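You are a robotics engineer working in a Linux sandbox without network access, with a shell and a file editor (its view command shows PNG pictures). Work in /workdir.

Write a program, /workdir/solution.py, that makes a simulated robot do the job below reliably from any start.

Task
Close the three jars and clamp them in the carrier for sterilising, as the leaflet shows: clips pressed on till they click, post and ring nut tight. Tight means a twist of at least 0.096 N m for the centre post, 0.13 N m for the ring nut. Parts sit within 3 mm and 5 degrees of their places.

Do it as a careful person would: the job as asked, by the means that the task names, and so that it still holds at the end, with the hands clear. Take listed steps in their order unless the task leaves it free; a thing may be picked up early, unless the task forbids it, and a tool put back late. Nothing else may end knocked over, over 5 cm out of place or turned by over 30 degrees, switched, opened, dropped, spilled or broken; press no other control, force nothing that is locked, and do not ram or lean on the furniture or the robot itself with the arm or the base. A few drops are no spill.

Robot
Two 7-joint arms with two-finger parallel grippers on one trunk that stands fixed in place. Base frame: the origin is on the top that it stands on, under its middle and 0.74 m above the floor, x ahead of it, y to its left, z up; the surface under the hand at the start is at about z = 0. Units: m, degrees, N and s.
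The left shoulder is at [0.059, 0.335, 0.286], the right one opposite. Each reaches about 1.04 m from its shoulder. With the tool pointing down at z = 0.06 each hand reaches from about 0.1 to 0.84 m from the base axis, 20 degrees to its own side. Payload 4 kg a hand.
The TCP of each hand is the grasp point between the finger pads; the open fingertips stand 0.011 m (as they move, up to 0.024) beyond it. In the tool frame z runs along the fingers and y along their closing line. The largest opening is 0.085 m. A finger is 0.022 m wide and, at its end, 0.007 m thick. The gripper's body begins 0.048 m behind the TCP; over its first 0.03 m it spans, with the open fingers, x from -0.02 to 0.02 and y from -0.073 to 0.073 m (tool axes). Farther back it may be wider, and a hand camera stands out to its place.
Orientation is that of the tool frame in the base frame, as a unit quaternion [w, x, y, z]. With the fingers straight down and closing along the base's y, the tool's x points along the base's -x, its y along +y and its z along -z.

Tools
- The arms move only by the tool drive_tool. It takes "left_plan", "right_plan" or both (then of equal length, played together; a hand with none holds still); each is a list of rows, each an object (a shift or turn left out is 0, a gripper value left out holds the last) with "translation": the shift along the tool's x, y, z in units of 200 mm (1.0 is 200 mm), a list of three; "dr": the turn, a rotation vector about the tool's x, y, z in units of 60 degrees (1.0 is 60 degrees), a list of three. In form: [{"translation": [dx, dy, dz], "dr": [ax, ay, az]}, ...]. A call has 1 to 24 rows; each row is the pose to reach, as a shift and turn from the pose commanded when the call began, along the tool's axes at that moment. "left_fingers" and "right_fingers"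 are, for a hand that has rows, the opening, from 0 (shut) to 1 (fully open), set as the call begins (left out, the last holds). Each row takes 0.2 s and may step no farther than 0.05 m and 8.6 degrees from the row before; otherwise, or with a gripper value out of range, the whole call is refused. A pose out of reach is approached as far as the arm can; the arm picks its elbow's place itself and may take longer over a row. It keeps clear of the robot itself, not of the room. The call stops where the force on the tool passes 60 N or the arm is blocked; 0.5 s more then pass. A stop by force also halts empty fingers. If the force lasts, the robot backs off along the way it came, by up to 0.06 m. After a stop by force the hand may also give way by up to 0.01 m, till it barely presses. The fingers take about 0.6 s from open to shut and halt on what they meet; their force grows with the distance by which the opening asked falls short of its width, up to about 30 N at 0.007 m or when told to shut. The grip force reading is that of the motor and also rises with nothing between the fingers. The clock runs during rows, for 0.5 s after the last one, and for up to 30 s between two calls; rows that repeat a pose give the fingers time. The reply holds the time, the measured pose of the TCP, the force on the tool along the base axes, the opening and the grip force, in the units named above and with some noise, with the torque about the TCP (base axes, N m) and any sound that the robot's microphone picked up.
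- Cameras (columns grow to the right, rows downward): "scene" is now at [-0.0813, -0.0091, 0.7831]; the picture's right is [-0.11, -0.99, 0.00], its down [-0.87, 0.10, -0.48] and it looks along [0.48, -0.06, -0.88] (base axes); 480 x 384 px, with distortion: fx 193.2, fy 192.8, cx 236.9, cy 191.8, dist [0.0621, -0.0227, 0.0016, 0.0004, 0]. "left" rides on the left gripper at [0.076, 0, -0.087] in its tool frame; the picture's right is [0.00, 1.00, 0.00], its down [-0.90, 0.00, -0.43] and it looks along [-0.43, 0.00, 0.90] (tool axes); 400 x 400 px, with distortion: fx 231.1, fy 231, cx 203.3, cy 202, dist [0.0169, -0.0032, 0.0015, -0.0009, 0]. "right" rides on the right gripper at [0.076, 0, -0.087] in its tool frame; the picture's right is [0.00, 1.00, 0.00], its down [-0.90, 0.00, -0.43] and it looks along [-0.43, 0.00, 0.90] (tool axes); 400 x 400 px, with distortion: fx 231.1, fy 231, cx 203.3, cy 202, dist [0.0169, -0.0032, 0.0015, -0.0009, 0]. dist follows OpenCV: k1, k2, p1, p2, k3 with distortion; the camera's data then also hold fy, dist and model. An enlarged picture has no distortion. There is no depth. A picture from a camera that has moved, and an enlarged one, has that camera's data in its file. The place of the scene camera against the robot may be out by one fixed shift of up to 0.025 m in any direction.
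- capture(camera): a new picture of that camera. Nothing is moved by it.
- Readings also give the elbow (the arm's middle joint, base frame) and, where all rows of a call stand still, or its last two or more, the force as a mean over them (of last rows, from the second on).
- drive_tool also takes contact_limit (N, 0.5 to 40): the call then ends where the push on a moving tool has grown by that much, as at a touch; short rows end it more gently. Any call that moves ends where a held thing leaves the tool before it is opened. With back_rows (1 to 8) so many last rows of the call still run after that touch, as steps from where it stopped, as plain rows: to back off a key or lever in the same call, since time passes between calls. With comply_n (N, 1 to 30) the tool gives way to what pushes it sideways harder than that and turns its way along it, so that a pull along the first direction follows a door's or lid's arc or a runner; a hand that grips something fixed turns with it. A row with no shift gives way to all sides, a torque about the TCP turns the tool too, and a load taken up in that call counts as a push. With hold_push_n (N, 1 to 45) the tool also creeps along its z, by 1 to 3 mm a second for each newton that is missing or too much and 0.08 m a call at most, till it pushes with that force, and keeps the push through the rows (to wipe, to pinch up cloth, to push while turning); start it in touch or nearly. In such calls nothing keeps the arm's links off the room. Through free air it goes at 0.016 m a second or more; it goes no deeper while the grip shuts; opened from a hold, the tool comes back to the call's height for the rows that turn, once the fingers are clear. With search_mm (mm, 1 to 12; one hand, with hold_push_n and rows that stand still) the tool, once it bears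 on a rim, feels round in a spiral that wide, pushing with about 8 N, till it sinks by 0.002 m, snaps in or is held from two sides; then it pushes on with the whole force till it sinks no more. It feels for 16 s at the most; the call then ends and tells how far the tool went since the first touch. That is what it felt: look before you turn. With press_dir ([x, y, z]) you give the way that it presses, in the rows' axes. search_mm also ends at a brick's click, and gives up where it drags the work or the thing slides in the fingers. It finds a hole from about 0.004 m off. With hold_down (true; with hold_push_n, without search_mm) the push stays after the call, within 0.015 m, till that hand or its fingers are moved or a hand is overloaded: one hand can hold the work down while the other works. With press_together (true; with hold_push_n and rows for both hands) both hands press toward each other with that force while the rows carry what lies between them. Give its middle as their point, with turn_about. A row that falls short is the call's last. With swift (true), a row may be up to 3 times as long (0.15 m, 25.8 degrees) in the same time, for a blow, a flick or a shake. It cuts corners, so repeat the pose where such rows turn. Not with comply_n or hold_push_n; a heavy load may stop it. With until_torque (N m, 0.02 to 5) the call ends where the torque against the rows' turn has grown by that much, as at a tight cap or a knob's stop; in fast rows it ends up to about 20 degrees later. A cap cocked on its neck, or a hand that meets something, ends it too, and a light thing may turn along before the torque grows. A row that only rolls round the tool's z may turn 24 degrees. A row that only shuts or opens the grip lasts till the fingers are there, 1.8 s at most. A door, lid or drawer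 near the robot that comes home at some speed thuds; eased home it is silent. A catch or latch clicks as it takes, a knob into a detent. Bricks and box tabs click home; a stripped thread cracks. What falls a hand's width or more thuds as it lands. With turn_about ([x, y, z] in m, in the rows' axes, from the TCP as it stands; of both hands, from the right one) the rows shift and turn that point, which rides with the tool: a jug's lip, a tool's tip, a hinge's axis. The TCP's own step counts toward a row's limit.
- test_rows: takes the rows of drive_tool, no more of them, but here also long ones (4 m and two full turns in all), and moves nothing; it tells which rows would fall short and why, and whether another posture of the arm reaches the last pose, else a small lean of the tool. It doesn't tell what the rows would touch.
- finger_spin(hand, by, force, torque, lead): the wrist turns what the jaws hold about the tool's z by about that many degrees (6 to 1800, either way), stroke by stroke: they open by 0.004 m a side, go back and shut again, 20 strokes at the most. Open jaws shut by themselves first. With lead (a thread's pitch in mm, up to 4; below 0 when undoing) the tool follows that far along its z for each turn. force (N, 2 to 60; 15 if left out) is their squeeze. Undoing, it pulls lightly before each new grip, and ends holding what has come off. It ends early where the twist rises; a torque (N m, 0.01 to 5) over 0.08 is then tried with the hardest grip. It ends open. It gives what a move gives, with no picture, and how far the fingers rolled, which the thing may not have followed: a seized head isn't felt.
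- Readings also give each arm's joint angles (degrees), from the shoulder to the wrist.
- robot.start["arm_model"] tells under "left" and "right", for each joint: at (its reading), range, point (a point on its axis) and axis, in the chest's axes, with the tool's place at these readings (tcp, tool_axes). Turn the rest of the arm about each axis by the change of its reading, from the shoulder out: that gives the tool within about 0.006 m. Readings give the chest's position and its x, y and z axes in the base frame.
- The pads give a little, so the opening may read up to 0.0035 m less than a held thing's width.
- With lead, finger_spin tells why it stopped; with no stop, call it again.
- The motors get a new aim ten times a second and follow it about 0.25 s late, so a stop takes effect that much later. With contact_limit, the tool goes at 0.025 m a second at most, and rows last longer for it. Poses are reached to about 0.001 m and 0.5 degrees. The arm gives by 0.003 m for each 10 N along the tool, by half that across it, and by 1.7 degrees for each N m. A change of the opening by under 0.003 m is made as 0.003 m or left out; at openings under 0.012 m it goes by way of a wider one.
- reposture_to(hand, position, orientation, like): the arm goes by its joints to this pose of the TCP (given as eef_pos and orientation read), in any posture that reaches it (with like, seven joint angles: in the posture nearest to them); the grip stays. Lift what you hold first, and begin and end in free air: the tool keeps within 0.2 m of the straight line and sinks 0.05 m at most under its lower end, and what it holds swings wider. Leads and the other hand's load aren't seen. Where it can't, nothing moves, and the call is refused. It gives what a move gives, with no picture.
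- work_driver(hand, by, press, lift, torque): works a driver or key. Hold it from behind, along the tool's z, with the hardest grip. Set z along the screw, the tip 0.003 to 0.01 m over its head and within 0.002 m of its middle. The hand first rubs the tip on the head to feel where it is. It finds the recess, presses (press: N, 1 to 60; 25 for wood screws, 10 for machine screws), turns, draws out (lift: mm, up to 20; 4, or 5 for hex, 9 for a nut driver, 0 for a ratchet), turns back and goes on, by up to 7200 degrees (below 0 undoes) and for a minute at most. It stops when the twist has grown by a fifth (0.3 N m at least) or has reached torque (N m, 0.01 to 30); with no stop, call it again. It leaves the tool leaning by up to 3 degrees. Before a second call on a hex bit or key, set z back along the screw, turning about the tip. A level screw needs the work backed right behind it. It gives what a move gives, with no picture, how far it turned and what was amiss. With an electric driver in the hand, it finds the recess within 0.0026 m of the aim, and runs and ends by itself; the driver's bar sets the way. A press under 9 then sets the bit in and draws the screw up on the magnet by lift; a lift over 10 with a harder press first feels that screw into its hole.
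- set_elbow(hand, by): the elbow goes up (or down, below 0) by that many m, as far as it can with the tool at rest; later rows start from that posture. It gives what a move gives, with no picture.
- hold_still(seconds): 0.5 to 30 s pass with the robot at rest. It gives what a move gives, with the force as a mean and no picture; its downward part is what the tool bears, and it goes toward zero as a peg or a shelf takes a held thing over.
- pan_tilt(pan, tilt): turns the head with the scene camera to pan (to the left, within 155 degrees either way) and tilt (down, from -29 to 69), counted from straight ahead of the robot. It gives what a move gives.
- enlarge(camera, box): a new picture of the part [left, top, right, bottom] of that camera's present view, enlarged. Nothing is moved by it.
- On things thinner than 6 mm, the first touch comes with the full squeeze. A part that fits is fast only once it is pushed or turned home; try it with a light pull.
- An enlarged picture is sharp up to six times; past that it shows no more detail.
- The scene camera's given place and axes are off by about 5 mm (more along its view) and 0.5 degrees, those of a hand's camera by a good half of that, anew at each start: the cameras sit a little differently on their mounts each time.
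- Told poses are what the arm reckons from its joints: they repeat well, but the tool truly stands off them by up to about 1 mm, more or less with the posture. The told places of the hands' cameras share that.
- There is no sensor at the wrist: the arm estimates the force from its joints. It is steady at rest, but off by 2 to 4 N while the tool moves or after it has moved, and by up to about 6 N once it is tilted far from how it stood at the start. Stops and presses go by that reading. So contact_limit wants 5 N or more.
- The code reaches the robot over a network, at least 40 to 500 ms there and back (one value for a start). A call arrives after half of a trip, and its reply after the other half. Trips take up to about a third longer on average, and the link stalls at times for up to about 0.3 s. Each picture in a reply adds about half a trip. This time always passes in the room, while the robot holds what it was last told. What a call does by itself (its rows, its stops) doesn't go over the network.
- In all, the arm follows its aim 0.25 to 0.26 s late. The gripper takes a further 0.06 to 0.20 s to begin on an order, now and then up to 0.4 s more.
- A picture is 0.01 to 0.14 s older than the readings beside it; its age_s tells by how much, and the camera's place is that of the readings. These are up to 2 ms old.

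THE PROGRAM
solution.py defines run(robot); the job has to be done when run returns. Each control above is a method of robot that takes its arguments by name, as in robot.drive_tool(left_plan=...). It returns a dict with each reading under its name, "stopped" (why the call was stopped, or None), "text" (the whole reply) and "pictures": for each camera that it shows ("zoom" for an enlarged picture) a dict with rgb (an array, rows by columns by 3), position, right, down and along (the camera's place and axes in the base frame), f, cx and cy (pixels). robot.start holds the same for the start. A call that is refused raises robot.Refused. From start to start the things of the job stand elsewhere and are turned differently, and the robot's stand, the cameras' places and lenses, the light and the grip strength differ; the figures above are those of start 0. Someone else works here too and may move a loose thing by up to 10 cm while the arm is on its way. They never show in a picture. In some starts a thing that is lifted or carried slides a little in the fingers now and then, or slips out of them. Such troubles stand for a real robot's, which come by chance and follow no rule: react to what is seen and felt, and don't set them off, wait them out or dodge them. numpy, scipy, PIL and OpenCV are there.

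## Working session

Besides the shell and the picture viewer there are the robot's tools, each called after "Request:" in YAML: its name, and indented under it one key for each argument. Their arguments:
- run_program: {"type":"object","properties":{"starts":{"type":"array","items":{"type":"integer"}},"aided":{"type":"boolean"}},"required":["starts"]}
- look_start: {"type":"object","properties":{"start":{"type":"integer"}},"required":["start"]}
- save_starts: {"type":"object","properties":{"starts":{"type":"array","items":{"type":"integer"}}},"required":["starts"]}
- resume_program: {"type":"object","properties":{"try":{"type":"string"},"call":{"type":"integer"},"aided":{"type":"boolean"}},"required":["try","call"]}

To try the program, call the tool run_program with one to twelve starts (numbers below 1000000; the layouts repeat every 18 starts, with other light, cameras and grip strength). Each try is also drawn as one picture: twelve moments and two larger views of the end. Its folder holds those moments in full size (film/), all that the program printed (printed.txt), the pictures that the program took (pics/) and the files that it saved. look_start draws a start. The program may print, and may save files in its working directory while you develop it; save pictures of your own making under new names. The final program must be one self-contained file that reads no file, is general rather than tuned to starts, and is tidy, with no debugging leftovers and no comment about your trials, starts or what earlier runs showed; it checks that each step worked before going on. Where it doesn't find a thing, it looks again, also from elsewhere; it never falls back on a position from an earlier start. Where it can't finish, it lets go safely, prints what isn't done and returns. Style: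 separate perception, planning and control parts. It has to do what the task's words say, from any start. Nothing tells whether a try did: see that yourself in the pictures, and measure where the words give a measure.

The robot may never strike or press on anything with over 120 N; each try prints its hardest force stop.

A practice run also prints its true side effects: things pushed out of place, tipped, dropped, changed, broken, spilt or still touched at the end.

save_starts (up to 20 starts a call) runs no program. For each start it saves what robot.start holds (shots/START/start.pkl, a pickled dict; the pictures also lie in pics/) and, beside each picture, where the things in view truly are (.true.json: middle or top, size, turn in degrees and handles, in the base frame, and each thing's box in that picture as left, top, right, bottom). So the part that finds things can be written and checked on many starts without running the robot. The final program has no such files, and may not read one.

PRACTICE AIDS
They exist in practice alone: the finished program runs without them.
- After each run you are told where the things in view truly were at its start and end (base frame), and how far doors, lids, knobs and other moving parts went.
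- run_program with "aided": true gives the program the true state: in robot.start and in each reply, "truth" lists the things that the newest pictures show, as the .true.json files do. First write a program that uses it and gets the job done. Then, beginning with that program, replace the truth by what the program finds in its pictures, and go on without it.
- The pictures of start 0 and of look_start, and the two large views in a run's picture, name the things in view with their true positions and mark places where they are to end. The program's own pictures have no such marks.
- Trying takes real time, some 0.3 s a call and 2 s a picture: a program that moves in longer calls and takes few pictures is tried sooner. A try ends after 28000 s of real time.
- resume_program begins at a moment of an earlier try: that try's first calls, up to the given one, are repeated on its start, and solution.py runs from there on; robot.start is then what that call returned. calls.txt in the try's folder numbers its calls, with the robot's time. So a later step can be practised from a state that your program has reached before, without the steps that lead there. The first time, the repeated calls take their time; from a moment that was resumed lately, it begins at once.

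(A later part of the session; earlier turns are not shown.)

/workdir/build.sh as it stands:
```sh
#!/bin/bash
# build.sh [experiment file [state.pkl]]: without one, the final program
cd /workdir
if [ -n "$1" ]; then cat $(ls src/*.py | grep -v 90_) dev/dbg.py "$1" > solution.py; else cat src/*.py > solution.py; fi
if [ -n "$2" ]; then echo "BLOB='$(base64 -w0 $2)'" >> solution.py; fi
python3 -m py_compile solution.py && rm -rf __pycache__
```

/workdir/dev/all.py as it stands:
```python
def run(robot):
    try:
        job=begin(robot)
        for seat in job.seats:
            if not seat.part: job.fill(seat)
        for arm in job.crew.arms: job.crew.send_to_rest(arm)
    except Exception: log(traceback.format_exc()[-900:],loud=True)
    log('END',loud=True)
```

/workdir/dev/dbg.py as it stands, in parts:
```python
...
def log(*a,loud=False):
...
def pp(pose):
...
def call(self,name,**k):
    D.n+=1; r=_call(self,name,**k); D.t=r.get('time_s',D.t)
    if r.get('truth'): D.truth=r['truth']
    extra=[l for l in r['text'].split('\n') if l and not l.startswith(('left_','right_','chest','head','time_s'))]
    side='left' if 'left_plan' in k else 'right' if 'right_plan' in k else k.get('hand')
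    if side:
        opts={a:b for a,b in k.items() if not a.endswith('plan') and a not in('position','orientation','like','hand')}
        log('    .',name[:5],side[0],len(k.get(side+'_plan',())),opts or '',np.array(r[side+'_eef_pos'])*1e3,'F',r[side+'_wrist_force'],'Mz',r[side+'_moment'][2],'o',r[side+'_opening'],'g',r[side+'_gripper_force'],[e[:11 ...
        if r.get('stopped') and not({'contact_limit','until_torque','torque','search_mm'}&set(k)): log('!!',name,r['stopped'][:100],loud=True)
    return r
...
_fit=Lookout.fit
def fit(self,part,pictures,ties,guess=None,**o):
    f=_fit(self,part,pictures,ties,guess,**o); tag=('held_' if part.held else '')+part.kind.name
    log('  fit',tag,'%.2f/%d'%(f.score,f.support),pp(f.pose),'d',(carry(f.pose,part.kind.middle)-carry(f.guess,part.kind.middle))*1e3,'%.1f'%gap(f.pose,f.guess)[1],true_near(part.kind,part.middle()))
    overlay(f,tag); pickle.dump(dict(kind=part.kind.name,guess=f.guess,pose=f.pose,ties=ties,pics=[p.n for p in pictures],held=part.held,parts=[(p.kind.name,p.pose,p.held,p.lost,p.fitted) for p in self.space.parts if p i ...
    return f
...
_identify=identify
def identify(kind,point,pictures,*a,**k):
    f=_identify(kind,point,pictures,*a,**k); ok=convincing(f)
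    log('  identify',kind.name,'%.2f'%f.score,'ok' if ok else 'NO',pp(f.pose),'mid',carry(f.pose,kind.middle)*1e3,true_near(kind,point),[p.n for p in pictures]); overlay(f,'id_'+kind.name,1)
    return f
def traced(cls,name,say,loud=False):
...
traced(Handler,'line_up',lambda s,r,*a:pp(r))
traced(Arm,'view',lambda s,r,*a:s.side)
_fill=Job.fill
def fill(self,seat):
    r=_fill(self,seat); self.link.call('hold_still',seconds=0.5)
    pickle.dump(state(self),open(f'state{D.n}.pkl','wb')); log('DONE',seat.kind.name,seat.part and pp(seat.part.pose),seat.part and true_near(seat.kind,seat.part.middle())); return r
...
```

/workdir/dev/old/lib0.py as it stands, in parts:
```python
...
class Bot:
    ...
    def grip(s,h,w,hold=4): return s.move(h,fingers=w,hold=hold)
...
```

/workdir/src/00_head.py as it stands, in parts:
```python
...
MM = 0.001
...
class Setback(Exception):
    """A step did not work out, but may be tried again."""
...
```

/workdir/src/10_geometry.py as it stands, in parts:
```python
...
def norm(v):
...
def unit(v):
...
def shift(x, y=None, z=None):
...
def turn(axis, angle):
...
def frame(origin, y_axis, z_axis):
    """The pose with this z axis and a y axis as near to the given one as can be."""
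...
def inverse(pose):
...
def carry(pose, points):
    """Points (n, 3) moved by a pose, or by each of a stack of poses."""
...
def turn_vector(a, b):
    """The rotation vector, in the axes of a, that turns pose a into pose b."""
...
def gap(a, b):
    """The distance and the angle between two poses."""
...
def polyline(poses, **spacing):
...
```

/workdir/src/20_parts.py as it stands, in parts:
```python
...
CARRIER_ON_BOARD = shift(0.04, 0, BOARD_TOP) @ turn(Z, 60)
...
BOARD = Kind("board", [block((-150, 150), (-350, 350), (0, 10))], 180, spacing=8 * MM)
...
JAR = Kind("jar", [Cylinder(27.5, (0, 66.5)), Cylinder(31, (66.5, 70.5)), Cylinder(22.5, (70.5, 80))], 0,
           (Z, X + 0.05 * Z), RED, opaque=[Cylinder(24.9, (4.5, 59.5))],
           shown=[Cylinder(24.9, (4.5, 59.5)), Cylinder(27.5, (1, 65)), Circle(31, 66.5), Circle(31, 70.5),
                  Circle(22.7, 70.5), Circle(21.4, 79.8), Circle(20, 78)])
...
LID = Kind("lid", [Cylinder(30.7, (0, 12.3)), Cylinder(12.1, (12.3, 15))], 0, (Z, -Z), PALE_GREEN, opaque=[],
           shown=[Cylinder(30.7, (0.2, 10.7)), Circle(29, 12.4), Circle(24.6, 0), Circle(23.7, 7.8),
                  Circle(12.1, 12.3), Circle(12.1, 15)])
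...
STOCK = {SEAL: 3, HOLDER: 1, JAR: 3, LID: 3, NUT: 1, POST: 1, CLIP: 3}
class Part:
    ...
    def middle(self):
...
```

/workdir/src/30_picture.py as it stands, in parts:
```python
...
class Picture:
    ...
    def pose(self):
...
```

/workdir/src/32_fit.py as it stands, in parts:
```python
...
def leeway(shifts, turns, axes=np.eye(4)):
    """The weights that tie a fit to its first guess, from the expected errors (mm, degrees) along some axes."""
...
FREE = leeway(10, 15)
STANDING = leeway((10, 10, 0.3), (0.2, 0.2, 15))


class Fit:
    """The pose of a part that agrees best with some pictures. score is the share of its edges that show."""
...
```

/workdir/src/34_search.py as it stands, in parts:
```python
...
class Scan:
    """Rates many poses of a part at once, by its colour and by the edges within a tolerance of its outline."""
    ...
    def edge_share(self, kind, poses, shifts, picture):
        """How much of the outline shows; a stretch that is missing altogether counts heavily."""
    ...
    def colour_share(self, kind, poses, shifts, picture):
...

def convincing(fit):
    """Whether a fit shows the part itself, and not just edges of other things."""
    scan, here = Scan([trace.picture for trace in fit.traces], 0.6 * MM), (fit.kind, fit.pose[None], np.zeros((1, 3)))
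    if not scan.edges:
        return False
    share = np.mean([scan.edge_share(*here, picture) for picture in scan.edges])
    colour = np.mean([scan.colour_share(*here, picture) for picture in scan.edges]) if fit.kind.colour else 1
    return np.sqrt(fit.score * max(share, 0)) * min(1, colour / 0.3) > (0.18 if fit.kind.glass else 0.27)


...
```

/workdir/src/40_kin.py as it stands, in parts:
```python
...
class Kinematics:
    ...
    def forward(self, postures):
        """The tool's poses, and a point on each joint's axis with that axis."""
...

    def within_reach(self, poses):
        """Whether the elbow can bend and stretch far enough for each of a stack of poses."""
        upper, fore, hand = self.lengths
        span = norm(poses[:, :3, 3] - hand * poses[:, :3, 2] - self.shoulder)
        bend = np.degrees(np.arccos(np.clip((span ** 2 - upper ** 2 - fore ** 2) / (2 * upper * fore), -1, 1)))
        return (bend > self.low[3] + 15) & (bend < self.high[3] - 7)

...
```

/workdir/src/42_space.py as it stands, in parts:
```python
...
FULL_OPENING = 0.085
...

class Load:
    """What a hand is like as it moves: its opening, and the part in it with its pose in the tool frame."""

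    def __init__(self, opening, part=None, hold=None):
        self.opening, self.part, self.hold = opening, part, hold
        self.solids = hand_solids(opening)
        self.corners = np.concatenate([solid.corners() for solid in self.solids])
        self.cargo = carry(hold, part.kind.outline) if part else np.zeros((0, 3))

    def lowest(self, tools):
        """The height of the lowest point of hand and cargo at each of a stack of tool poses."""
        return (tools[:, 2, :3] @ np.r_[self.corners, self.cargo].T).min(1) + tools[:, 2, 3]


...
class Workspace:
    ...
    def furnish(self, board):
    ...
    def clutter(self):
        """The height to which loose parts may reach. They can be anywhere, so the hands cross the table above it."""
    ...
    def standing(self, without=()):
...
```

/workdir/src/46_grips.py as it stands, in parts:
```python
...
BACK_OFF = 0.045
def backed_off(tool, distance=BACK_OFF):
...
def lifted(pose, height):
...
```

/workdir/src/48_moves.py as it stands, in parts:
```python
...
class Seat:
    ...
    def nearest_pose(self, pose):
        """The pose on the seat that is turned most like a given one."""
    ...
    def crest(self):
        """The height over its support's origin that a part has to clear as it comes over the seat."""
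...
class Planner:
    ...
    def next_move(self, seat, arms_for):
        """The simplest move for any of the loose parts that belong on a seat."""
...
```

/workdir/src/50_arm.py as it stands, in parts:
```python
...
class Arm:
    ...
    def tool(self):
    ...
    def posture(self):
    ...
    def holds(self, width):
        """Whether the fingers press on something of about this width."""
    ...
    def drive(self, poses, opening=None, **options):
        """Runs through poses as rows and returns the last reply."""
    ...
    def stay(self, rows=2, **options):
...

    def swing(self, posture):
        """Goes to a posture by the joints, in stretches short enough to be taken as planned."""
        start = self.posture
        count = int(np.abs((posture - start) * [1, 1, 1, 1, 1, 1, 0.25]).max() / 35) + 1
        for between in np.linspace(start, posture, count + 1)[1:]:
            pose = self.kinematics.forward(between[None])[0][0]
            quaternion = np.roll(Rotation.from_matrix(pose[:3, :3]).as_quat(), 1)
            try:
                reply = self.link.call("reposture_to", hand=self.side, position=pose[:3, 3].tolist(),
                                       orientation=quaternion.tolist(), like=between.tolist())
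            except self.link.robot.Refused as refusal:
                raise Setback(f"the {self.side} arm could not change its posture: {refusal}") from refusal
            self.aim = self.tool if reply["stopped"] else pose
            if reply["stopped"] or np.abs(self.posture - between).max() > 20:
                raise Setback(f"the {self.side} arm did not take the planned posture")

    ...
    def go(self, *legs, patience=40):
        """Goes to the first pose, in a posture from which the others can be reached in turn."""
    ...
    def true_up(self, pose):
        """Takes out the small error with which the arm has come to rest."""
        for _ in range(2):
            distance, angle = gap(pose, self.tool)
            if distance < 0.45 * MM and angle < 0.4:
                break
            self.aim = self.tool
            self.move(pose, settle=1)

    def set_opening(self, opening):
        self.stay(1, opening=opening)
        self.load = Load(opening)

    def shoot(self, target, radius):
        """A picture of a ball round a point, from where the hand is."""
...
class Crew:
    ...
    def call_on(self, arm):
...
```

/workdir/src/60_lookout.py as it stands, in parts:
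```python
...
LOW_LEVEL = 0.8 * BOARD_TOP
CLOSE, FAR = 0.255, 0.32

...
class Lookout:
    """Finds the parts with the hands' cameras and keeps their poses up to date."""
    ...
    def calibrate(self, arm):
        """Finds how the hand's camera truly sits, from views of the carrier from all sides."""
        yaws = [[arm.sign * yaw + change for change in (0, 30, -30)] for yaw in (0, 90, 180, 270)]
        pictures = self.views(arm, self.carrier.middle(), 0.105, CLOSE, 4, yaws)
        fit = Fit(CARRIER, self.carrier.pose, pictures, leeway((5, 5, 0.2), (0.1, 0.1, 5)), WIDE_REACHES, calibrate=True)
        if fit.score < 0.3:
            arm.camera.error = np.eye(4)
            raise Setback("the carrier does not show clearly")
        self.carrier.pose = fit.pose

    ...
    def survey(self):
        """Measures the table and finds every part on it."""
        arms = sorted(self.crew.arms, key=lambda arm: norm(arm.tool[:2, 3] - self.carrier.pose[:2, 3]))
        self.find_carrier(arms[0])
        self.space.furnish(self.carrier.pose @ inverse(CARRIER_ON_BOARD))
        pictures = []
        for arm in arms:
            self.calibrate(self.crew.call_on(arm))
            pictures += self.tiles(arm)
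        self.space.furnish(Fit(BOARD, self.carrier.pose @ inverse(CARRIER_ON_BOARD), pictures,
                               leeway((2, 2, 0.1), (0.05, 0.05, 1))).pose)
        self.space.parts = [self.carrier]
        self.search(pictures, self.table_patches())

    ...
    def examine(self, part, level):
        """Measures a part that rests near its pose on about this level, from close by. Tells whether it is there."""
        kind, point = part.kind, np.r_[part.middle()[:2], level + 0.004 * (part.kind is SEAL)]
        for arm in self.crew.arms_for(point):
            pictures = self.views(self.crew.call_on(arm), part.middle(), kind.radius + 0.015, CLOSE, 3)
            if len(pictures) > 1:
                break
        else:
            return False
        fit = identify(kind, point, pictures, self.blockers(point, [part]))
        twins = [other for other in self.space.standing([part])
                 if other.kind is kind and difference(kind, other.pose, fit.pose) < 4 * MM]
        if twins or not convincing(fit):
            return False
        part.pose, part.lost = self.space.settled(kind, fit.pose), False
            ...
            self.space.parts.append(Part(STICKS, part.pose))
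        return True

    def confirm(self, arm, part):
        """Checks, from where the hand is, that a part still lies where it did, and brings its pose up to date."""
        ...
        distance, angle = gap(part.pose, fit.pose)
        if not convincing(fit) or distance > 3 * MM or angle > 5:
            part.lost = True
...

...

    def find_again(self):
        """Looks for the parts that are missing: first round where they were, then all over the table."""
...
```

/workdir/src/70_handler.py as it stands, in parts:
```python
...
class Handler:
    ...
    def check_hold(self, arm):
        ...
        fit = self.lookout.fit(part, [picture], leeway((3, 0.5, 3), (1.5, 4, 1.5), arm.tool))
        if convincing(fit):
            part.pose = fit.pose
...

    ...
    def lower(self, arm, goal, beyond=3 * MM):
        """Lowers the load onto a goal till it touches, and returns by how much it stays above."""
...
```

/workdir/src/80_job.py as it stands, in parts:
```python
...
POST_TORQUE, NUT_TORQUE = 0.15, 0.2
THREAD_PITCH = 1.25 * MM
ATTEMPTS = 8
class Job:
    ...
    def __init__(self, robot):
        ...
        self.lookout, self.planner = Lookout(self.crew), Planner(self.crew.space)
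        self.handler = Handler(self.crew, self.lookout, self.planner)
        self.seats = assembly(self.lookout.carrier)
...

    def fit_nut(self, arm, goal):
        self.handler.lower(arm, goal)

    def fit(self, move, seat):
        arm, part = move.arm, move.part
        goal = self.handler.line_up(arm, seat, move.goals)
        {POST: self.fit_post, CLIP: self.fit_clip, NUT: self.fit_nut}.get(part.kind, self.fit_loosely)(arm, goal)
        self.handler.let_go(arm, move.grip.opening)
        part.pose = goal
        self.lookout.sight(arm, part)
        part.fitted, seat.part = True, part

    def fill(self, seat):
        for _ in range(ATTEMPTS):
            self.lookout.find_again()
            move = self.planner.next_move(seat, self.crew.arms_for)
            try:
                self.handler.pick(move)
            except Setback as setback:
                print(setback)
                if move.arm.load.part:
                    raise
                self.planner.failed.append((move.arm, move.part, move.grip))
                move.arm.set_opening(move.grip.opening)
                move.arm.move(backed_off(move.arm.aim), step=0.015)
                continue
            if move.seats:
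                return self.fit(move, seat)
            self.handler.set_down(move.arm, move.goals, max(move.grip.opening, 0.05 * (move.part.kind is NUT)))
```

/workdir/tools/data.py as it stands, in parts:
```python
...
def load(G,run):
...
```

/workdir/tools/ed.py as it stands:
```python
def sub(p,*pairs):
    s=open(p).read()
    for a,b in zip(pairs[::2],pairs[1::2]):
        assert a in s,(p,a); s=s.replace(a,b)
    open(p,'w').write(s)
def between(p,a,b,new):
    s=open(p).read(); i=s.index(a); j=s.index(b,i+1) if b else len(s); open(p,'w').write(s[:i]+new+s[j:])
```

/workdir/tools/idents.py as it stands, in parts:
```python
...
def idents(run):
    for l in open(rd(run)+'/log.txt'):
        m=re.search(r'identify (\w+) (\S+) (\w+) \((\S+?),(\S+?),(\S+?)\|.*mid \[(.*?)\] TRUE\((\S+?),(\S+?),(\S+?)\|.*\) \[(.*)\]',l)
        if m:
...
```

```bash
cd /workdir && cat > /tmp/e.py <<'EOF'
import sys; sys.path.insert(0,'tools')
from ed import *
between('src/34_search.py','def convincing(fit):','def identify(','''def clarity(fit):
    """How well a fit shows the part itself, and not just edges of other things: about 1 where it is there."""
    scan, here = Scan([trace.picture for trace in fit.traces], 0.6 * MM), (fit.kind, fit.pose[None], np.zeros((1, 3)))
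    if not scan.edges:
        return 0.0
    share = np.mean([scan.edge_share(*here, picture) for picture in scan.edges])
    colour = np.mean([scan.colour_share(*here, picture) for picture in scan.edges]) if fit.kind.colour else 1
    return np.sqrt(fit.score * max(share, 0)) * min(1, colour / 0.3) / {JAR: 0.27, LID: 0.4}.get(fit.kind, 0.5)


''')
sub('src/60_lookout.py','if twins or not convincing(fit):','if twins or clarity(fit) < PROOF:','if not convincing(fit) or','if clarity(fit) < LIKENESS or','CLOSE, FAR =','PROOF, LIKENESS = 0.72, 0.55\nCLOSE, FAR =')
sub('src/70_handler.py','if convincing(fit):','if clarity(fit) > LIKENESS:')
sub('dev/dbg.py',"ok=convincing(f)","ok=clarity(f)","'ok' if ok else 'NO'","'c%.2f'%ok","'%.2f/%d'%(f.score,f.support)","'%.2f/%d c%.2f'%(f.score,f.support,clarity(f))")
sub('tools/idents.py',r"(\S+) (\w+) \(",r"(\S+) (\S+) \(")
sub('src/50_arm.py','''    def swing(self, posture):''','''    def roll(self, angle, step, lead=0.0, **options):
        """Turns the tool about its z, by step in each row, and moves it along by lead for each turn."""
        angles = np.linspace(0, angle, int(np.ceil(abs(angle) / step)) + 1)[1:]
        return self.drive([self.aim @ turn(Z, turned) @ shift(0, 0, lead * turned / 360) for turned in angles], **options)

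    def roll_room(self):
        """How far the wrist can still turn the tool forward."""
        return self.kinematics.high[6] - self.posture[6]

    def swing(self, posture):''')
between('src/80_job.py','    def fit_nut(','    def fit(self','''    def fit_nut(self, arm, goal):
        self.handler.lower(arm, goal)
        for _ in range(24):
            if arm.roll_room() < 100:
                arm.stay(1, opening=0.05)
                arm.roll(-180, 23)
                arm.stay(1, opening=0)
            if arm.roll(90, 6, THREAD_PITCH, until_torque=NUT_TORQUE)["stopped"]:
                arm.stay(3)
                break

''')
EOF
python3 /tmp/e.py; python3 - <<'EOF'
import pickle,numpy as np
s=pickle.load(open('/workdir/shots/0/start.pkl','rb'))
for h in('left','right'): print(s['arm_model'][h]['range'], s['arm_model'][h]['axis'][6], s['arm_model'][h]['tool_axes'][2])
EOF
ls runs/017_start0/state*; ./build.sh dev/all.py runs/017_start0/state153.pkl; tail -3 runs/017_start0/calls.txt | cut -c1-150
```

```text
[[-175.0, 175.0], [-126.0, 126.0], [-175.0, 175.0], [2.0, 145.0], [-175.0, 175.0], [-117.0, 117.0], [-175.0, 175.0]] [0.0008, -0.0003, -1.0] [0.0008, -0.0003, -1.0]
[[-175.0, 175.0], [-126.0, 126.0], [-175.0, 175.0], [2.0, 145.0], [-175.0, 175.0], [-117.0, 117.0], [-175.0, 175.0]] [0.0, -0.0001, 1.0] [0.0, 0.0001, -1.0]
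runs/017_start0/state153.pkl
151 380.5 s drive_tool
152 380.9 s enlarge
153 383.5 s hold_still
```

```bash
cd /workdir && cat > /tmp/e.py <<'EOF'
import sys; sys.path.insert(0,'tools')
from ed import *
sub('src/50_arm.py','''    def roll_room(self):
        """How far the wrist can still turn the tool forward."""
        return self.kinematics.high[6] - self.posture[6]

''','')
sub('src/40_kin.py','''    def within_reach(''','''    def roll_room(self, posture):
        """How far the last joint can still turn the tool about its z."""
        return self.high[6] - posture[6] if self.axes[6] @ self.tool[:3, 2] > 0 else posture[6] - self.low[6]

    def within_reach(''')
sub('src/80_job.py','arm.roll_room()','arm.kinematics.roll_room(arm.posture)')
EOF
python3 /tmp/e.py; ./build.sh dev/all.py runs/017_start0/state153.pkl
```

```text
(no output)
```

Request:
resume_program:
  try: "017_start0"
  call: 153
  aided: true

```text
start 0: the program ran to its end; ended at 653 s after 98 calls; force stops 0; side effects: none; picture: runs/018_start0/film.png
truly, at the start (base frame, m): little coulis jar middle [0.247, 0.106, 0.05], turned 169.0 degrees; rubber seal middle [0.269, 0.235, 0.019], turned -90.0 degrees; glass lid middle [0.235, -0.237, 0.018], turned -93.0 degrees; little coulis jar middle [0.371, 0.096, 0.05], turned -8.0 degrees; rubber seal middle [0.365, 0.235, 0.019], turned -90.0 degrees; glass lid middle [0.365, -0.24, 0.018], turned -90.0 degrees; little coulis jar middle [0.47, 0.152, 0.05], turned -179.0 degrees; rubber seal middle [0.461, 0.235, 0.019], turned -90.0 degrees; glass lid middle [0.461, -0.24, 0.018], turned -90.0 degrees; three-armed holder middle [0.278, -0.13, 0.018], turned 90.0 degrees; spring clip middle [0.274, -0.329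, 0.017], turned -70.0 degrees; spring clip middle [0.228, -0.355, 0.017], turned 121.0 degrees; spring clip middle [0.453, -0.319, 0.017], turned 83.0 degrees; centre post middle [0.255, 0.015, 0.072], turned -90.0 degrees; ring nut middle [0.212, -0.008, 0.014], turned 88.0 degrees; jar carrier leaflet middle [0.629, -0.204, 0.133], turned -90.0 degrees
truly, at the end (base frame, m): little coulis jar middle [0.25, 0.105, 0.05], turned 171.0 degrees; rubber seal middle [0.269, 0.235, 0.019], turned -90.0 degrees; glass lid middle [0.235, -0.237, 0.018], turned -93.0 degrees; little coulis jar middle [0.347, -0.055, 0.059], turned 2.0 degrees; rubber seal middle [0.365, 0.235, 0.019], turned -90.0 degrees; glass lid middle [0.365, -0.24, 0.018], turned -90.0 degrees; little coulis jar middle [0.432, -0.005, 0.059], turned 169.0 degrees; rubber seal middle [0.461, 0.235, 0.019], turned -90.0 degrees; glass lid middle [0.461, -0.24, 0.018], turned -90.0 degrees; three-armed holder middle [0.278, -0.13, 0.018], turned 90.0 degrees; spring clip middle [0.274, -0.329, 0.017], turned -70.0 degrees; spring clip middle [0.228, -0.355, 0.017], turned 121.0 degrees; spring clip middle [0.453, -0.319, 0.017], turned 83.0 degrees; centre post middle [0.404, -0.055, 0.087], turned -50.0 degrees; ring nut middle [0.212, -0.008, 0.014], turned 88.0 degrees; jar carrier work board middle [0.365, -0.055, 0.012], turned -90.0 degrees
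[251|652s] !! drive_tool stopped in row 4 (left hand): the held thing left the tool; the commanded pose is now the measured o
[251|652s] pick SETBACK the jar has slipped out
the jar has slipped out
[251|652s] Traceback (most recent call last):
  File "solution.py", line 2175, in run
    if not seat.part: job.fill(seat)
                      ~~~~~~~~^^^^^^
  File "solution.py", line 2146, in fill
    r=_fill(self,seat); self.link.call('hold_still',seconds=0.5)
  File "solution.py", line 2050, in fill
    self.handler.pick(move)
    ~~~~~~~~~~~~~~~~~^^^^^^
  File "solution.py", line 2131, in outer
    try: r=inner(self,*a,**k)
           ~~~~~^^^^^^^^^^^^^
  File "solution.py", line 1923, in pick
    self.check_hold(arm)
    ~~~~~~~~~~~~~~~^^^^^
  File "solution.py", line 1930, in check_hold
    raise Setback(f"the {part.kind.name} has slipped out")
<run_path>.Setback: the jar has slipped out

[251|652s] END
```

```bash
cd /workdir && cat > tools/lg.sh <<'EOF'
#!/bin/bash
# lg.sh RUN FROM TO [width]: the log between two calls, compact
awk -v a=$2 -v b=$3 '{split($0,x,/[\[|]/); if (x[2]>=a && x[2]<=b) print}' /workdir/runs/$1/log.txt | sed -E "s/ +/ /g; s/\[ /[/g; s/'//g; s/stopped in row ([0-9]+) \((left|right) hand\): /STOP\1 /; s/the force on the tool changed by as much as was asked.*/touch]/; s/; the commanded pose.*//; s/\[?joints allow a turn[^]]*\]?\]?//; s/contact_limit/cl/" | cut -c1-${4:-170}
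EOF
chmod +x tools/lg.sh; tools/lg.sh 018_start0 154 251
```

```text
[156|0s] next_move right post (255.2,15.2,10.3|y-7.1 t0.0) w18 pitch 0->0 SEAT (405.8,-53.9,24.0|y-15.3 t0.0) cost 31 cpu 0.6
[157|388s] . drive r 1 {right_fingers: 0.35294117647058826} [194.8 -148.4 186.4] F [0.4, -2.3, -0.9] Mz 0.27 o 0.0299 g 0.1 ["right "]
[158|390s] . drive r 7 [256.2 15.2 149.3] F [-0.2, -1.5, 0.6] Mz -0.03 o 0.0299 g 0.2 ["right "]
[159|390s] fit post 0.66/209 c1.04 (256.7,15.4,10.1|y-7.1 t0.1) d [1.6 0.1 -0.1] 0.1 TRUE(255,15,72|y-90 t0 z10-135)
[160|392s] . drive r 1 [257. 14.6 140.8] F [-0.7, -0.2, -0.1] Mz -0.14 o 0.0299 g 0.2 ["right "]
[161|394s] . drive r 4 {cl: 8} [257.1 14. 104.3] F [-0.6, -0.9, 0.7] Mz -0.01 o 0.0299 g 0.1 ["right "]
[162|396s] . drive r 2 [256.4 15.5 105.1] F [-0.4, -1.4, 0.1] Mz 0.0 o 0.0299 g 0.0 ["right "]
[163|397s] . drive r 2 [257.4 15.7 104.9] F [-1.1, -1.5, -0.2] Mz 0.05 o 0.0299 g 0.0 ["right "]
[164|398s] . drive r 1 {right_fingers: 0.03529411764705885} [257.4 15.6 104.9] F [-1.2, -1.6, -0.2] Mz 0.05 o 0.0177 g 29.4 ["right "]
[165|400s] . drive r 4 [256.9 15.5 129.5] F [-1.0, -1.5, -2.1] Mz -0.11 o 0.0177 g 29.7 ["right "]
[166|400s] fit held_post 0.67/181 c0.93 (257.8,15.4,31.5|y-7.5 t1.1) d [2.1 0.2 -3.3] 1.0 TRUE(254,15,97|y-90 t0 z35-160)
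[166|400s] pick cpu 0.3
[167|403s] . drive r 9 [403.1 -54. 153.2] F [-0.1, -1.0, -2.3] Mz 0.09 o 0.0177 g 30.3 ["right "]
[168|403s] fit held_post 0.58/187 c0.90 (407.0,-54.3,52.6|y-15.3 t0.4) d [1.6 0.1 -2.7] 0.4 TRUE(401,-54,121|y-98 t1 z58-183)
[169|405s] . drive r 3 [401.1 -54. 144.4] F [-0.5, -0.5, -3.1] Mz -0.01 o 0.0177 g 29.5 ["right "]
[170|405s] fit held_post 0.63/201 c0.96 (404.7,-54.1,43.6|y-15.3 t0.6) d [-0. -0. -0.2] 0.3 TRUE(399,-54,112|y-98 t1 z49-174)
[171|405s] fit carrier 0.53/642 c0.73 (405.5,-54.8,9.9|y59.7 t0.2) d [-0.3 -0.9 0.2] 0.1 TRUE(405,-55,25|y-90 t0 z10-39)
[172|408s] . drive r 2 [401.2 -55.2 144.9] F [-0.8, -0.8, -3.1] Mz 0.06 o 0.0177 g 29.5 ["right "]
[173|408s] fit held_post 0.63/187 c0.91 (405.6,-55.4,43.5|y-15.3 t0.4) d [0.1 0.1 -0.6] 0.3 TRUE(400,-55,112|y-98 t2 z50-175)
[174|408s] fit carrier 0.55/649 c0.73 (405.4,-54.7,10.0|y59.7 t0.2) d [-0.2 0.1 0.2] 0.1 TRUE(405,-55,25|y-90 t0 z10-39)
[175|410s] . drive r 2 [400.3 -55.2 145.2] F [-0.8, -0.8, -3.0] Mz -0.09 o 0.0177 g 29.7 ["right "]
[176|410s] fit held_post 0.60/186 c0.89 (404.9,-55.4,42.4|y-15.3 t1.1) d [1.1 -0.1 -1.4] 0.8 TRUE(399,-55,112|y-98 t2 z50-175)
[177|410s] fit carrier 0.54/643 c0.65 (405.5,-54.9,10.1|y59.7 t0.2) d [0.1 -0.2 0.1] 0.0 TRUE(405,-55,25|y-90 t0 z10-39)
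[178|413s] . drive r 2 [398.8 -54.8 146.6] F [-0.1, -1.3, -2.7] Mz -0.03 o 0.0177 g 29.3 ["right "]
[179|413s] fit held_post 0.60/193 c0.90 (406.4,-55.0,42.9|y-15.3 t0.3) d [0.8 -0. -1. ] 0.3 TRUE(398,-55,114|y-98 t3 z51-176)
[180|413s] fit carrier 0.55/652 c0.69 (405.7,-54.7,10.2|y59.7 t0.2) d [0.2 0.2 0.1] 0.0 TRUE(405,-55,25|y-90 t0 z10-39)
[181|415s] . drive r 2 [399. -54.5 148. ] F [-0.3, -1.4, -3.2] Mz -0.14 o 0.0177 g 29.7 ["right "]
[182|417s] . drive r 2 [398.3 -55.3 147.8] F [0.7, -1.2, -3.0] Mz -0.02 o 0.0177 g 29.3 ["right "]
[182|417s] line_up (405.7,-54.7,24.5|y-15.3 t0.0) cpu 1.3
[183|419s] . drive r 8 {cl: 6.0} [397.8 -54.9 133.7] F [-0.2, -1.2, -2.2] Mz 0.05 o 0.0177 g 30.1 ["right ", STOP7 touch]
[183|419s] lower 5.5 mm above cpu 0.0
[184|483s] . finge r 0 {by: 1800, force: 20, torque: 0.15, lead: 1.25} [403.1 -54.5 131.5] F [0.1, -1.8, -0.6] Mz -0.28 o 0.0281 g 0.0 [fingers rolled: 1030.0, strokes: 6
[185|547s] . finge r 0 {by: 1800, force: 20, torque: 0.15, lead: 1.25} [402.9 -55. 130.5] F [-0.2, -0.3, -1.0] Mz 0.02 o 0.0281 g 0.1 [fingers rolled: 696.0, strokes: 6, 
[186|558s] . finge r 0 {by: 1800, force: 20, torque: 0.15, lead: 1.25} [403. -54.8 130.4] F [-0.4, -0.4, -0.2] Mz 0.12 o 0.0281 g 0.1 [fingers rolled: 2.0, strokes: 2, st
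[187|560s] . drive r 1 {right_fingers: 0.35294117647058826} [403. -54.8 130.3] F [-0.4, -0.5, -0.2] Mz 0.13 o 0.0308 g 0.0 ["right "]
[188|561s] . drive r 3 [401.3 -53.6 175.8] F [-0.7, -1.0, -1.5] Mz -0.07 o 0.0308 g 0.1 ["right "]
[189|561s] fit post 0.67/208 c1.14 (404.2,-53.3,24.4|y-15.3 t0.2) d [-1.7 1.4 -0.1] 0.2 TRUE(404,-55,87|y-50 t0 z25-150)
[190|563s] DONE post (404.2,-53.3,24.4|y-15.3 t0.2) TRUE(404,-55,87|y-50 t0 z25-150)
[190|563s] next_move left jar (470.3,152.5,10.5|y-4.0 t0.0) w62 pitch 0->0 SEAT (434.4,-5.5,18.9|y-15.3 t0.0) cost 35 cpu 2.6
[191|569s] . drive r 10 [533.7 -316.8 440.4] F [0.2, -1.0, -1.0] Mz 0.0 o 0.0308 g 0.0 ["right "]
[192|570s] . drive l 1 {left_fingers: 0.8705882352941176} [448.5 364.6 331.1] F [-0.6, -1.5, -2.9] Mz 0.05 o 0.0745 g 0.0 ["left "]
[193|573s] . drive l 8 [470.4 152.9 132.2] F [1.0, -1.6, -2.2] Mz -0.06 o 0.0745 g 0.2 ["left "]
[194|573s] fit jar 0.64/765 c1.32 (470.8,152.2,10.8|y-4.0 t0.2) d [0.4 -0.5 0.3] 0.2 TRUE(470,152,50|y-179 t0 z10-90)
[195|575s] . drive l 1 [470.5 151.9 123.4] F [-0.3, -1.8, -1.8] Mz 0.11 o 0.0745 g 0.2 ["left "]
[196|577s] . drive l 4 {cl: 8} [470.7 151.7 87.2] F [-0.2, -0.1, -1.1] Mz 0.17 o 0.0745 g 0.1 ["left "]
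[197|579s] . drive l 2 [470.9 152.1 88.3] F [-0.1, -0.9, -2.0] Mz 0.02 o 0.0745 g 0.2 ["left "]
[198|580s] . drive l 2 [470.2 152. 87.6] F [0.2, 0.3, -1.7] Mz 0.08 o 0.0745 g 0.1 ["left "]
[199|582s] . drive l 1 {left_fingers: 0.5529411764705882} [470.4 152.1 87.4] F [0.3, 0.6, -1.6] Mz 0.08 o 0.0615 g 30.1 ["left "]
[200|583s] . drive l 4 [470.9 152.6 112.3] F [-0.2, -0.4, -4.9] Mz 0.0 o 0.0615 g 29.9 ["left "]
[201|583s] fit held_jar 0.66/745 c1.51 (471.2,152.6,37.0|y-4.1 t0.4) d [0.2 -0.3 1.4] 0.4 TRUE(471,152,74|y-179 t0 z34-114)
[201|583s] pick cpu 0.5
[202|587s] . drive l 9 [432.9 -4.7 131.4] F [0.6, -0.3, -5.4] Mz 0.1 o 0.0615 g 29.8 ["left "]
[203|587s] fit held_jar 0.67/748 c1.76 (433.2,-4.7,56.1|y-15.6 t0.2) d [-0.2 0.3 -0. ] 0.1 TRUE(433,-5,93|y170 t0 z53-133)
[204|589s] . drive l 3 [433.7 -4.6 119. ] F [-0.3, -1.0, -5.7] Mz 0.07 o 0.0615 g 30.0 ["left "]
[205|589s] fit held_jar 0.67/749 c1.74 (433.9,-4.8,43.7|y-15.5 t0.1) d [-0. -0.2 0. ] 0.1 TRUE(433,-5,81|y170 t0 z41-121)
[206|589s] fit carrier 0.61/521 c0.73 (404.2,-55.0,10.3|y60.3 t0.2) d [-1.4 -0.2 0.1] 0.6 TRUE(404,-55,25|y-89 t0 z10-39)
[207|591s] . drive l 2 [431.5 -4.5 119.4] F [-0.1, -0.7, -5.3] Mz 0.01 o 0.0615 g 30.1 ["left "]
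[208|591s] fit held_jar 0.68/747 c1.78 (431.7,-4.6,44.2|y-15.6 t0.2) d [-0. 0.1 0.1] 0.0 TRUE(431,-5,81|y170 t0 z41-121)
[209|591s] fit carrier 0.63/523 c0.77 (404.1,-55.1,10.5|y60.2 t0.2) d [-0.1 -0.1 0.2] 0.2 TRUE(404,-55,25|y-89 t0 z10-39)
[210|594s] . drive l 2 [431.5 -4.4 119.3] F [-0.1, -0.7, -5.3] Mz 0.0 o 0.0615 g 30.1 ["left "]
[211|594s] fit held_jar 0.68/747 c1.79 (431.8,-4.5,44.1|y-15.5 t0.2) d [0. -0.1 -0. ] 0.0 TRUE(431,-5,81|y170 t0 z41-121)
[212|594s] fit carrier 0.64/522 c0.72 (404.1,-55.0,10.7|y60.2 t0.3) d [0. 0.1 0.1] 0.1 TRUE(404,-55,25|y-89 t0 z10-39)
[213|596s] . drive l 2 [431.5 -4.4 119.3] F [-0.1, -0.7, -5.3] Mz 0.01 o 0.0615 g 29.5 ["left "]
[214|596s] fit held_jar 0.68/747 c1.79 (431.8,-4.6,44.1|y-15.6 t0.2) d [0. -0. 0.] 0.0 TRUE(431,-5,81|y170 t0 z41-121)
[215|596s] fit carrier 0.64/524 c0.75 (404.1,-54.9,10.7|y60.2 t0.4) d [0. 0.1 0.1] 0.1 TRUE(404,-55,25|y-89 t0 z10-39)
[216|599s] . drive l 2 [432.3 -5.6 120.1] F [0.3, -0.5, -5.1] Mz 0.06 o 0.0615 g 30.3 ["left "]
[217|600s] . drive l 2 [432.1 -4.7 119.9] F [-0.4, -1.0, -4.8] Mz 0.03 o 0.0615 g 29.4 ["left "]
[217|600s] line_up (432.4,-5.4,19.4|y-15.6 t0.0) cpu 1.3
[218|603s] . drive l 10 {cl: 6.0} [431.7 -5.6 96.5] F [-1.5, -0.4, -6.1] Mz 0.07 o 0.0615 g 29.8 ["left ", STOP10 touch]
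[218|603s] lower 1.9 mm above cpu 0.0
[219|605s] . drive l 1 {left_fingers: 0.8705882352941176} [432.1 -4.7 96.8] F [-1.4, -0.3, -3.8] Mz 0.03 o 0.074 g 0.0 ["left "]
[220|606s] . drive l 3 [431.8 -4.4 141.8] F [-1.4, 0.3, -2.9] Mz -0.04 o 0.074 g 0.1 ["left "]
[221|606s] fit jar 0.58/765 c0.92 (432.5,-5.2,19.8|y-15.6 t0.1) d [0.1 0.1 0.3] 0.1 TRUE(432,-5,59|y169 t0 z19-99)
[222|608s] DONE jar (432.5,-5.2,19.8|y-15.6 t0.1) TRUE(432,-5,59|y169 t0 z19-99)
[222|608s] next_move left jar (371.5,96.1,10.4|y-10.1 t0.0) w62 pitch 0->0 SEAT (347.1,-55.1,19.4|y0.2 t0.0) cost 36 cpu 1.8
[223|611s] . drive l 1 {left_fingers: 0.8705882352941176} [431.9 -4.5 141.5] F [-1.4, 0.3, -2.7] Mz -0.04 o 0.074 g 0.1 ["left "]
[224|614s] . drive l 3 [371. 95.5 132. ] F [1.5, 0.6, -2.5] Mz 0.1 o 0.074 g 0.0 ["left "]
[225|614s] fit jar 0.64/766 c1.03 (371.8,96.3,10.8|y-10.1 t0.2) d [0.2 0. 0.3] 0.2 TRUE(371,96,50|y-8 t0 z10-90)
[226|616s] . drive l 1 [371.7 96.7 122.9] F [0.9, 0.2, -3.1] Mz 0.16 o 0.074 g 0.1 ["left "]
[227|618s] . drive l 4 {cl: 8} [371.8 96.2 87.4] F [1.1, -1.2, -2.0] Mz 0.14 o 0.074 g 0.1 ["left "]
[228|620s] . drive l 1 {left_fingers: 0.5529411764705882} [371.5 96. 87.8] F [0.3, -1.7, -1.7] Mz 0.12 o 0.0615 g 29.8 ["left "]
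[229|621s] . drive l 4 [372.1 96.6 112. ] F [0.8, 0.7, -5.6] Mz -0.04 o 0.0615 g 29.9 ["left "]
[230|621s] fit held_jar 0.68/746 c1.48 (371.9,97.2,36.2|y-10.0 t0.4) d [-0.2 0.4 0.9] 0.4 TRUE(371,97,74|y-8 t0 z34-114)
[230|621s] pick cpu 0.3
[231|624s] . drive l 8 [347.6 -54.9 132.6] F [-0.2, 0.2, -3.9] Mz 0.11 o 0.0615 g 29.8 ["left "]
[232|624s] fit held_jar 0.62/746 c1.56 (347.8,-55.0,57.5|y0.4 t0.2) d [0.4 -0.2 0.7] 0.0 TRUE(347,-55,95|y2 t1 z55-135)
[233|627s] . drive l 3 [347. -54.3 119.6] F [-0.6, -0.3, -4.2] Mz 0.13 o 0.0615 g 29.4 ["left "]
[234|627s] fit held_jar 0.64/748 c1.49 (347.5,-54.8,44.3|y0.4 t0.2) d [0.3 -0.4 -0.2] 0.0 TRUE(347,-55,82|y2 t1 z42-122)
[235|627s] fit carrier 0.53/461 c0.48 (404.2,-54.2,10.5|y60.3 t0.4) d [0.2 0.6 -0.2] 0.1 
[236|629s] . drive l 2 [347.1 -54.5 119.8] F [-0.6, -0.3, -4.3] Mz 0.13 o 0.0615 g 29.4 ["left "]
[237|630s] . drive l 2 [345.9 -54.2 119.6] F [-0.1, -0.4, -4.6] Mz 0.11 o 0.0615 g 29.7 ["left "]
[237|630s] line_up (347.2,-54.5,19.2|y0.4 t0.0) cpu 0.5
[238|634s] . drive l 10 {cl: 6.0} [346.7 -55. 96.9] F [2.2, -1.6, -5.2] Mz 0.03 o 0.0615 g 29.5 ["left ", STOP10 touch]
[238|634s] lower 2.4 mm above cpu 0.0
[239|635s] . drive l 1 {left_fingers: 0.8705882352941176} [346.4 -54. 97.1] F [0.3, 0.0, -2.1] Mz 0.08 o 0.074 g 0.0 ["left "]
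[240|637s] . drive l 3 [346.2 -53.7 141.8] F [-0.9, -0.2, -2.8] Mz -0.01 o 0.074 g 0.1 ["left "]
[241|637s] fit jar 0.60/747 c1.02 (347.7,-54.9,19.6|y0.4 t0.1) d [0.4 -0.4 0.4] 0.1 TRUE(347,-55,59|y2 t0 z19-99)
[242|639s] DONE jar (347.7,-54.9,19.6|y0.4 t0.1) TRUE(347,-55,59|y2 t0 z19-99)
[242|639s] next_move left jar (247.5,107.6,10.6|y-5.7 t0.0) w62 pitch 0->0 SEAT (433.0,-103.4,19.2|y60.3 t0.0) cost 92 cpu 0.9
[243|641s] . drive l 1 {left_fingers: 0.8705882352941176} [346.4 -53.8 141.8] F [-0.9, -0.4, -2.9] Mz 0.01 o 0.074 g 0.1 ["left "]
[244|642s] . drive l 5 [246.7 108.5 134.2] F [1.1, 0.0, -1.3] Mz 0.08 o 0.074 g 0.1 ["left "]
[245|642s] fit jar 0.65/767 c1.16 (247.6,106.2,10.9|y-5.7 t0.2) d [0.1 -1.5 0.3] 0.2 TRUE(247,106,50|y169 t0 z10-90)
[246|644s] . drive l 1 [247. 106.5 125.6] F [0.3, 0.1, -1.8] Mz 0.08 o 0.074 g 0.1 ["left "]
[247|646s] . drive l 4 {cl: 8} [247.3 106.9 89.1] F [-0.9, 0.0, -3.4] Mz 0.23 o 0.074 g 0.2 ["left "]
[248|648s] . drive l 2 [247.4 105.9 87.5] F [-1.4, 0.1, -2.9] Mz 0.16 o 0.074 g 0.0 ["left "]
[249|649s] . drive l 2 [247.4 106.1 87.6] F [-1.3, -0.4, -2.3] Mz 0.1 o 0.074 g 0.0 ["left "]
[250|650s] . drive l 1 {left_fingers: 0.5529411764705882} [247.5 105.8 87.7] F [-1.0, -0.3, -1.9] Mz 0.11 o 0.0615 g 29.9 ["left "]
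[251|652s] . drive l 4 [247.2 106.4 113. ] F [0.6, 1.0, -3.0] Mz -0.1 o 0.0467 g 0.0 ["left ", STOP4 the held thing left the tool
[251|652s] !! drive_tool STOP4 the held thing left the tool
[251|652s] pick SETBACK the jar has slipped out
[251|652s] Traceback (most recent call last):
[251|652s] END
```

```bash
cd /workdir && cat > src/70_handler.py <<'EOF'
# ======================================================================================
# Control: picking and placing
# ======================================================================================

TOUCH = 6.0


class Handler:
    """Takes parts up and sets them down."""

    def __init__(self, crew, lookout):
        self.crew, self.space, self.lookout = crew, crew.space, lookout

    def pick(self, arm, part, grip):
        """Takes a part with a grip and lifts it a little."""
        self.crew.call_on(arm).set_opening(grip.opening)
        tool = part.pose @ grip.pose
        height = max(0, self.space.clutter() + 5 * MM - arm.load.lowest(backed_off(tool)[None])[0])
        arm.go(lifted(backed_off(tool), height), backed_off(tool), tool, lifted(tool, 0.03))
        self.lookout.confirm(arm, part)
        tool = part.pose @ grip.pose
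        reply = arm.drive(polyline([arm.aim, backed_off(tool, 0.8 * BACK_OFF), tool], step=0.01), contact_limit=8)
        if reply["stopped"] and gap(arm.tool, tool)[0] > 2 * MM:
            self.lookout.doubt(tool[:3, 3])
            raise Setback(f"the hand met something on its way to the {part.kind.name}")
        arm.true_up(tool)
        arm.stay(1, opening=max(grip.width - 0.015, 0))
        if not arm.holds(grip.width):
            part.lost = True
            raise Setback(f"the fingers did not close on the {part.kind.name}")
        self.lookout.measure_hold(arm, part, grip.width)
        arm.move(lifted(arm.aim, 0.025), step=0.008)
        self.check_hold(arm)

    def check_hold(self, arm):
        """Makes sure that the load is still in the fingers, and follows it where it has slid."""
        part = arm.load.part
        part.pose = arm.tool @ arm.load.hold
        if not arm.holds(arm.load.opening):
            raise Setback(f"the {part.kind.name} has slipped out")
        self.lookout.follow_hold(arm)

    def carry_to(self, arm, goals, height):
        """Brings the load to a height above the first goal that it can get to, and returns that goal."""
        for goal in goals[:5]:
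            tool = goal @ inverse(arm.load.hold)
            with contextlib.suppress(Unreachable):
                arm.go(lifted(tool, height), tool, backed_off(tool))
                self.check_hold(arm)
                return goal
        raise Setback(f"there is no free way with the {arm.load.part.kind.name}")

    def lower(self, arm, goal, beyond=3 * MM):
        """Lowers the load onto a goal till it touches, and returns by how much it stays above."""
        tool = goal @ inverse(arm.load.hold)
        arm.move(lifted(tool, -beyond), step=3 * MM, contact_limit=TOUCH)
        arm.load.part.pose = arm.tool @ arm.load.hold
        if not arm.holds(arm.load.opening):
            raise Setback(f"the {arm.load.part.kind.name} has slipped out")
        return arm.tool[2, 3] - tool[2, 3]

    def let_go(self, arm, opening):
        part = arm.load.part
        arm.set_opening(opening)
        if part:
            part.held = False
        arm.move(backed_off(arm.aim), step=0.015)

    def set_down(self, arm, goals):
        """Sets the load down on the board, and measures how it has come to rest."""
        part, goal = arm.load.part, self.carry_to(arm, goals, 0.02)
        arm.move(lifted(goal @ inverse(arm.load.hold), 0.012), step=0.01, contact_limit=TOUCH)
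        if self.lower(arm, goal, 5 * MM) > 8 * MM:
            self.lookout.doubt(goal[:3, 3])
        self.let_go(arm, min(arm.load.opening + 0.02, FULL_OPENING))
        part.lost = not self.lookout.examine(part, LOW_LEVEL)

    def line_up(self, arm, seat, goals):
        """Brings the load just over its seat, by pictures of both, and returns the pose in which it is to end."""
        support = seat.support()
        clearance = support.pose[2, 3] + seat.crest() - goals[0][2, 3] + 4 * MM
        self.carry_to(arm, goals, clearance + 0.012)
        self.lookout.sight(arm, support)
        goal = seat.nearest_pose(arm.load.part.pose)
        arm.move(lifted(goal @ inverse(arm.load.hold), clearance), step=0.008, settle=1)
        self.check_hold(arm)
        arm.true_up(lifted(goal @ inverse(arm.load.hold), clearance))
        return goal

    def clear_hand(self, arm):
        """After a setback: puts what the hand still holds back where it came from, and gets the hand clear."""
        load = arm.load
        if load.part and arm.holds(load.opening):
            with contextlib.suppress(Setback):
                arm.move(lifted(arm.aim, 0.03), step=0.01)
                self.check_hold(arm)
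                return self.set_down(arm, [load.origin])
            if arm.holds(load.opening):
                arm.move(lifted(arm.aim, -arm.aim[2, 3]), step=0.01, contact_limit=TOUCH)
        if load.part:
            load.part.pose, load.part.lost = arm.tool @ load.hold, True
        self.let_go(arm, min(load.opening + 0.012 * bool(load.part), FULL_OPENING))


EOF
cat > /tmp/e.py <<'EOF'
import sys; sys.path.insert(0,'tools')
from ed import *
between('src/42_space.py','class Load:','        self.solids = hand_solids','''class Load:
    """What a hand is like as it moves: its opening, and the part in it with its pose in the tool frame.

    origin is where the part was taken from, and seen is the hold as the hand's camera makes it out.
    """

    def __init__(self, opening, part=None, hold=None, origin=None, seen=None):
        self.opening, self.part, self.hold, self.origin, self.seen = opening, part, hold, origin, seen
''')
sub('src/32_fit.py','''STANDING = leeway((10, 10, 0.3), (0.2, 0.2, 15))
''','''STANDING = leeway((10, 10, 0.01), (0.01, 0.01, 15))
NUDGED = leeway((2, 2, 0.01), (0.01, 0.01, 2))
''')
between('src/60_lookout.py','    def confirm(','    def find_again','''    def doubt(self, point):
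        """Has the loose parts round a point looked for again."""
        for part in self.space.standing():
            part.lost = not part.fitted and part.kind in STOCK and norm(part.middle() - point) < 0.16

    def confirm(self, arm, part):
        """Checks, from where the hand is, that a part still lies where it did, and brings its pose up to date."""
        fit = self.fit(part, [arm.shoot(part.middle(), part.kind.radius + 0.01)], NUDGED)
        distance, angle = gap(part.pose, fit.pose)
        if clarity(fit) < LIKENESS or distance > 4 * MM or angle > 5:
            part.lost = True
            raise Setback(f"the {part.kind.name} is not where it was")
        part.pose = fit.pose

    def sight(self, arm, part):
        """Measures a part of the assembly from where the hand is."""
        fit = self.fit(part, [arm.shoot(part.middle(), part.kind.radius + 0.005)], NUDGED)
        if fit.score > 0.2:
            part.pose = fit.pose

    def seen_hold(self, arm, picture):
        """The pose of the load in the tool frame by one picture alone, and how clearly it shows."""
        load = arm.load
        fit = self.fit(load.part, [picture], leeway((5, 0.3, 5), (1, 6, 1), arm.tool), arm.tool @ load.hold)
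        return inverse(arm.tool) @ fit.pose, clarity(fit)

    def measure_hold(self, arm, part, width):
        """Measures a part that the fingers have closed on, while its support still tells its height and lean."""
        picture = arm.shoot(part.middle(), part.kind.radius + 0.01)
        fit = self.fit(part, [picture], NUDGED)
        part.pose, part.held = fit.pose, True
        arm.load = Load(width, part, inverse(arm.tool) @ fit.pose, fit.pose)
        arm.load.seen = self.seen_hold(arm, picture)[0]

    def follow_hold(self, arm):
        """Where the load has moved in the picture, moves its hold by as much."""
        load, part = arm.load, arm.load.part
        seen, clear = self.seen_hold(arm, arm.shoot(part.middle(), part.kind.radius + 0.01))
        before, now = (carry(pose, part.kind.outline) - arm.camera.mount[:3, 3] for pose in (load.seen, seen))
        if clear > LIKENESS and norm(np.cross(unit(before), now)).mean() > 0.6 * MM:
            arm.load = Load(load.opening, part, seen @ inverse(load.seen) @ load.hold, load.origin, seen)
            part.pose = arm.tool @ arm.load.hold

''')
sub('src/60_lookout.py','leeway((5, 5, 0.2), (0.1, 0.1, 5))','leeway((5, 5, 0.01), (0.01, 0.01, 5))','leeway((2, 2, 0.1), (0.05, 0.05, 1))','NUDGED')
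sub('src/60_lookout.py','''        self.space.furnish(Fit(BOARD, self.carrier.pose @ inverse(CARRIER_ON_BOARD), pictures,
                               NUDGED).pose)''','''        self.space.furnish(Fit(BOARD, self.carrier.pose @ inverse(CARRIER_ON_BOARD), pictures, NUDGED).pose)''')
between('src/50_arm.py','        for _ in range(2):\n            distance, angle = gap(pose','    def set_opening','''        distance, angle = gap(pose, self.tool)
        if distance > 0.9 * MM or angle > 0.8:
            self.aim = self.tool
            self.move(pose, settle=1)

''')
sub('src/80_job.py','Handler(self.crew, self.lookout, self.planner)','Handler(self.crew, self.lookout)')
between('src/80_job.py','    def fill(self',None,'''    def fill(self, seat):
        for _ in range(ATTEMPTS):
            move = None
            try:
                self.lookout.find_again()
                move = self.planner.next_move(seat, self.crew.arms_for)
                self.handler.pick(move.arm, move.part, move.grip)
                if move.seats:
                    return self.fit(move, seat)
                self.handler.set_down(move.arm, move.goals)
            except Setback as setback:
                print(setback)
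                if move:
                    self.planner.failed.append((move.arm, move.part, move.grip))
                    self.handler.clear_hand(move.arm)
        raise Setback(f"the {seat.kind.name} could not be fitted")


''')
sub('dev/dbg.py','''traced(Arm,'view',''','''def say_hold(s,r,arm,*a):
    l=arm.load; return 'hold %s seen %s'%(pp(l.hold),pp(l.seen))
traced(Lookout,'measure_hold',say_hold)
_follow=Lookout.follow_hold
def follow(self,arm):
    l=arm.load; _follow(self,arm)
    if arm.load is not l: log('SLID',l.part.kind.name,(carry(arm.load.hold,l.part.kind.middle)-carry(l.hold,l.part.kind.middle))*1e3,turn_vector(l.hold,arm.load.hold),loud=True)
Lookout.follow_hold=follow
traced(Arm,'view',''',"opts={a:b for a,b in k.items()","opts={a.replace(side+'_',''):round(b,3) for a,b in k.items()","extra=[l for l in r['text'].split('\\n') if l and not l.startswith(('left_','right_','chest','head','time_s'))]","extra=[l for l in r['text'].split('\\n') if l and not l.startswith(('left_','right_','chest','head','time_s')) and 'joints allow' not in l]")
EOF
python3 /tmp/e.py; ls runs/018_start0/state*; ./build.sh dev/all.py runs/018_start0/state242.pkl
```

```text
runs/018_start0/state190.pkl
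runs/018_start0/state222.pkl
runs/018_start0/state242.pkl
```

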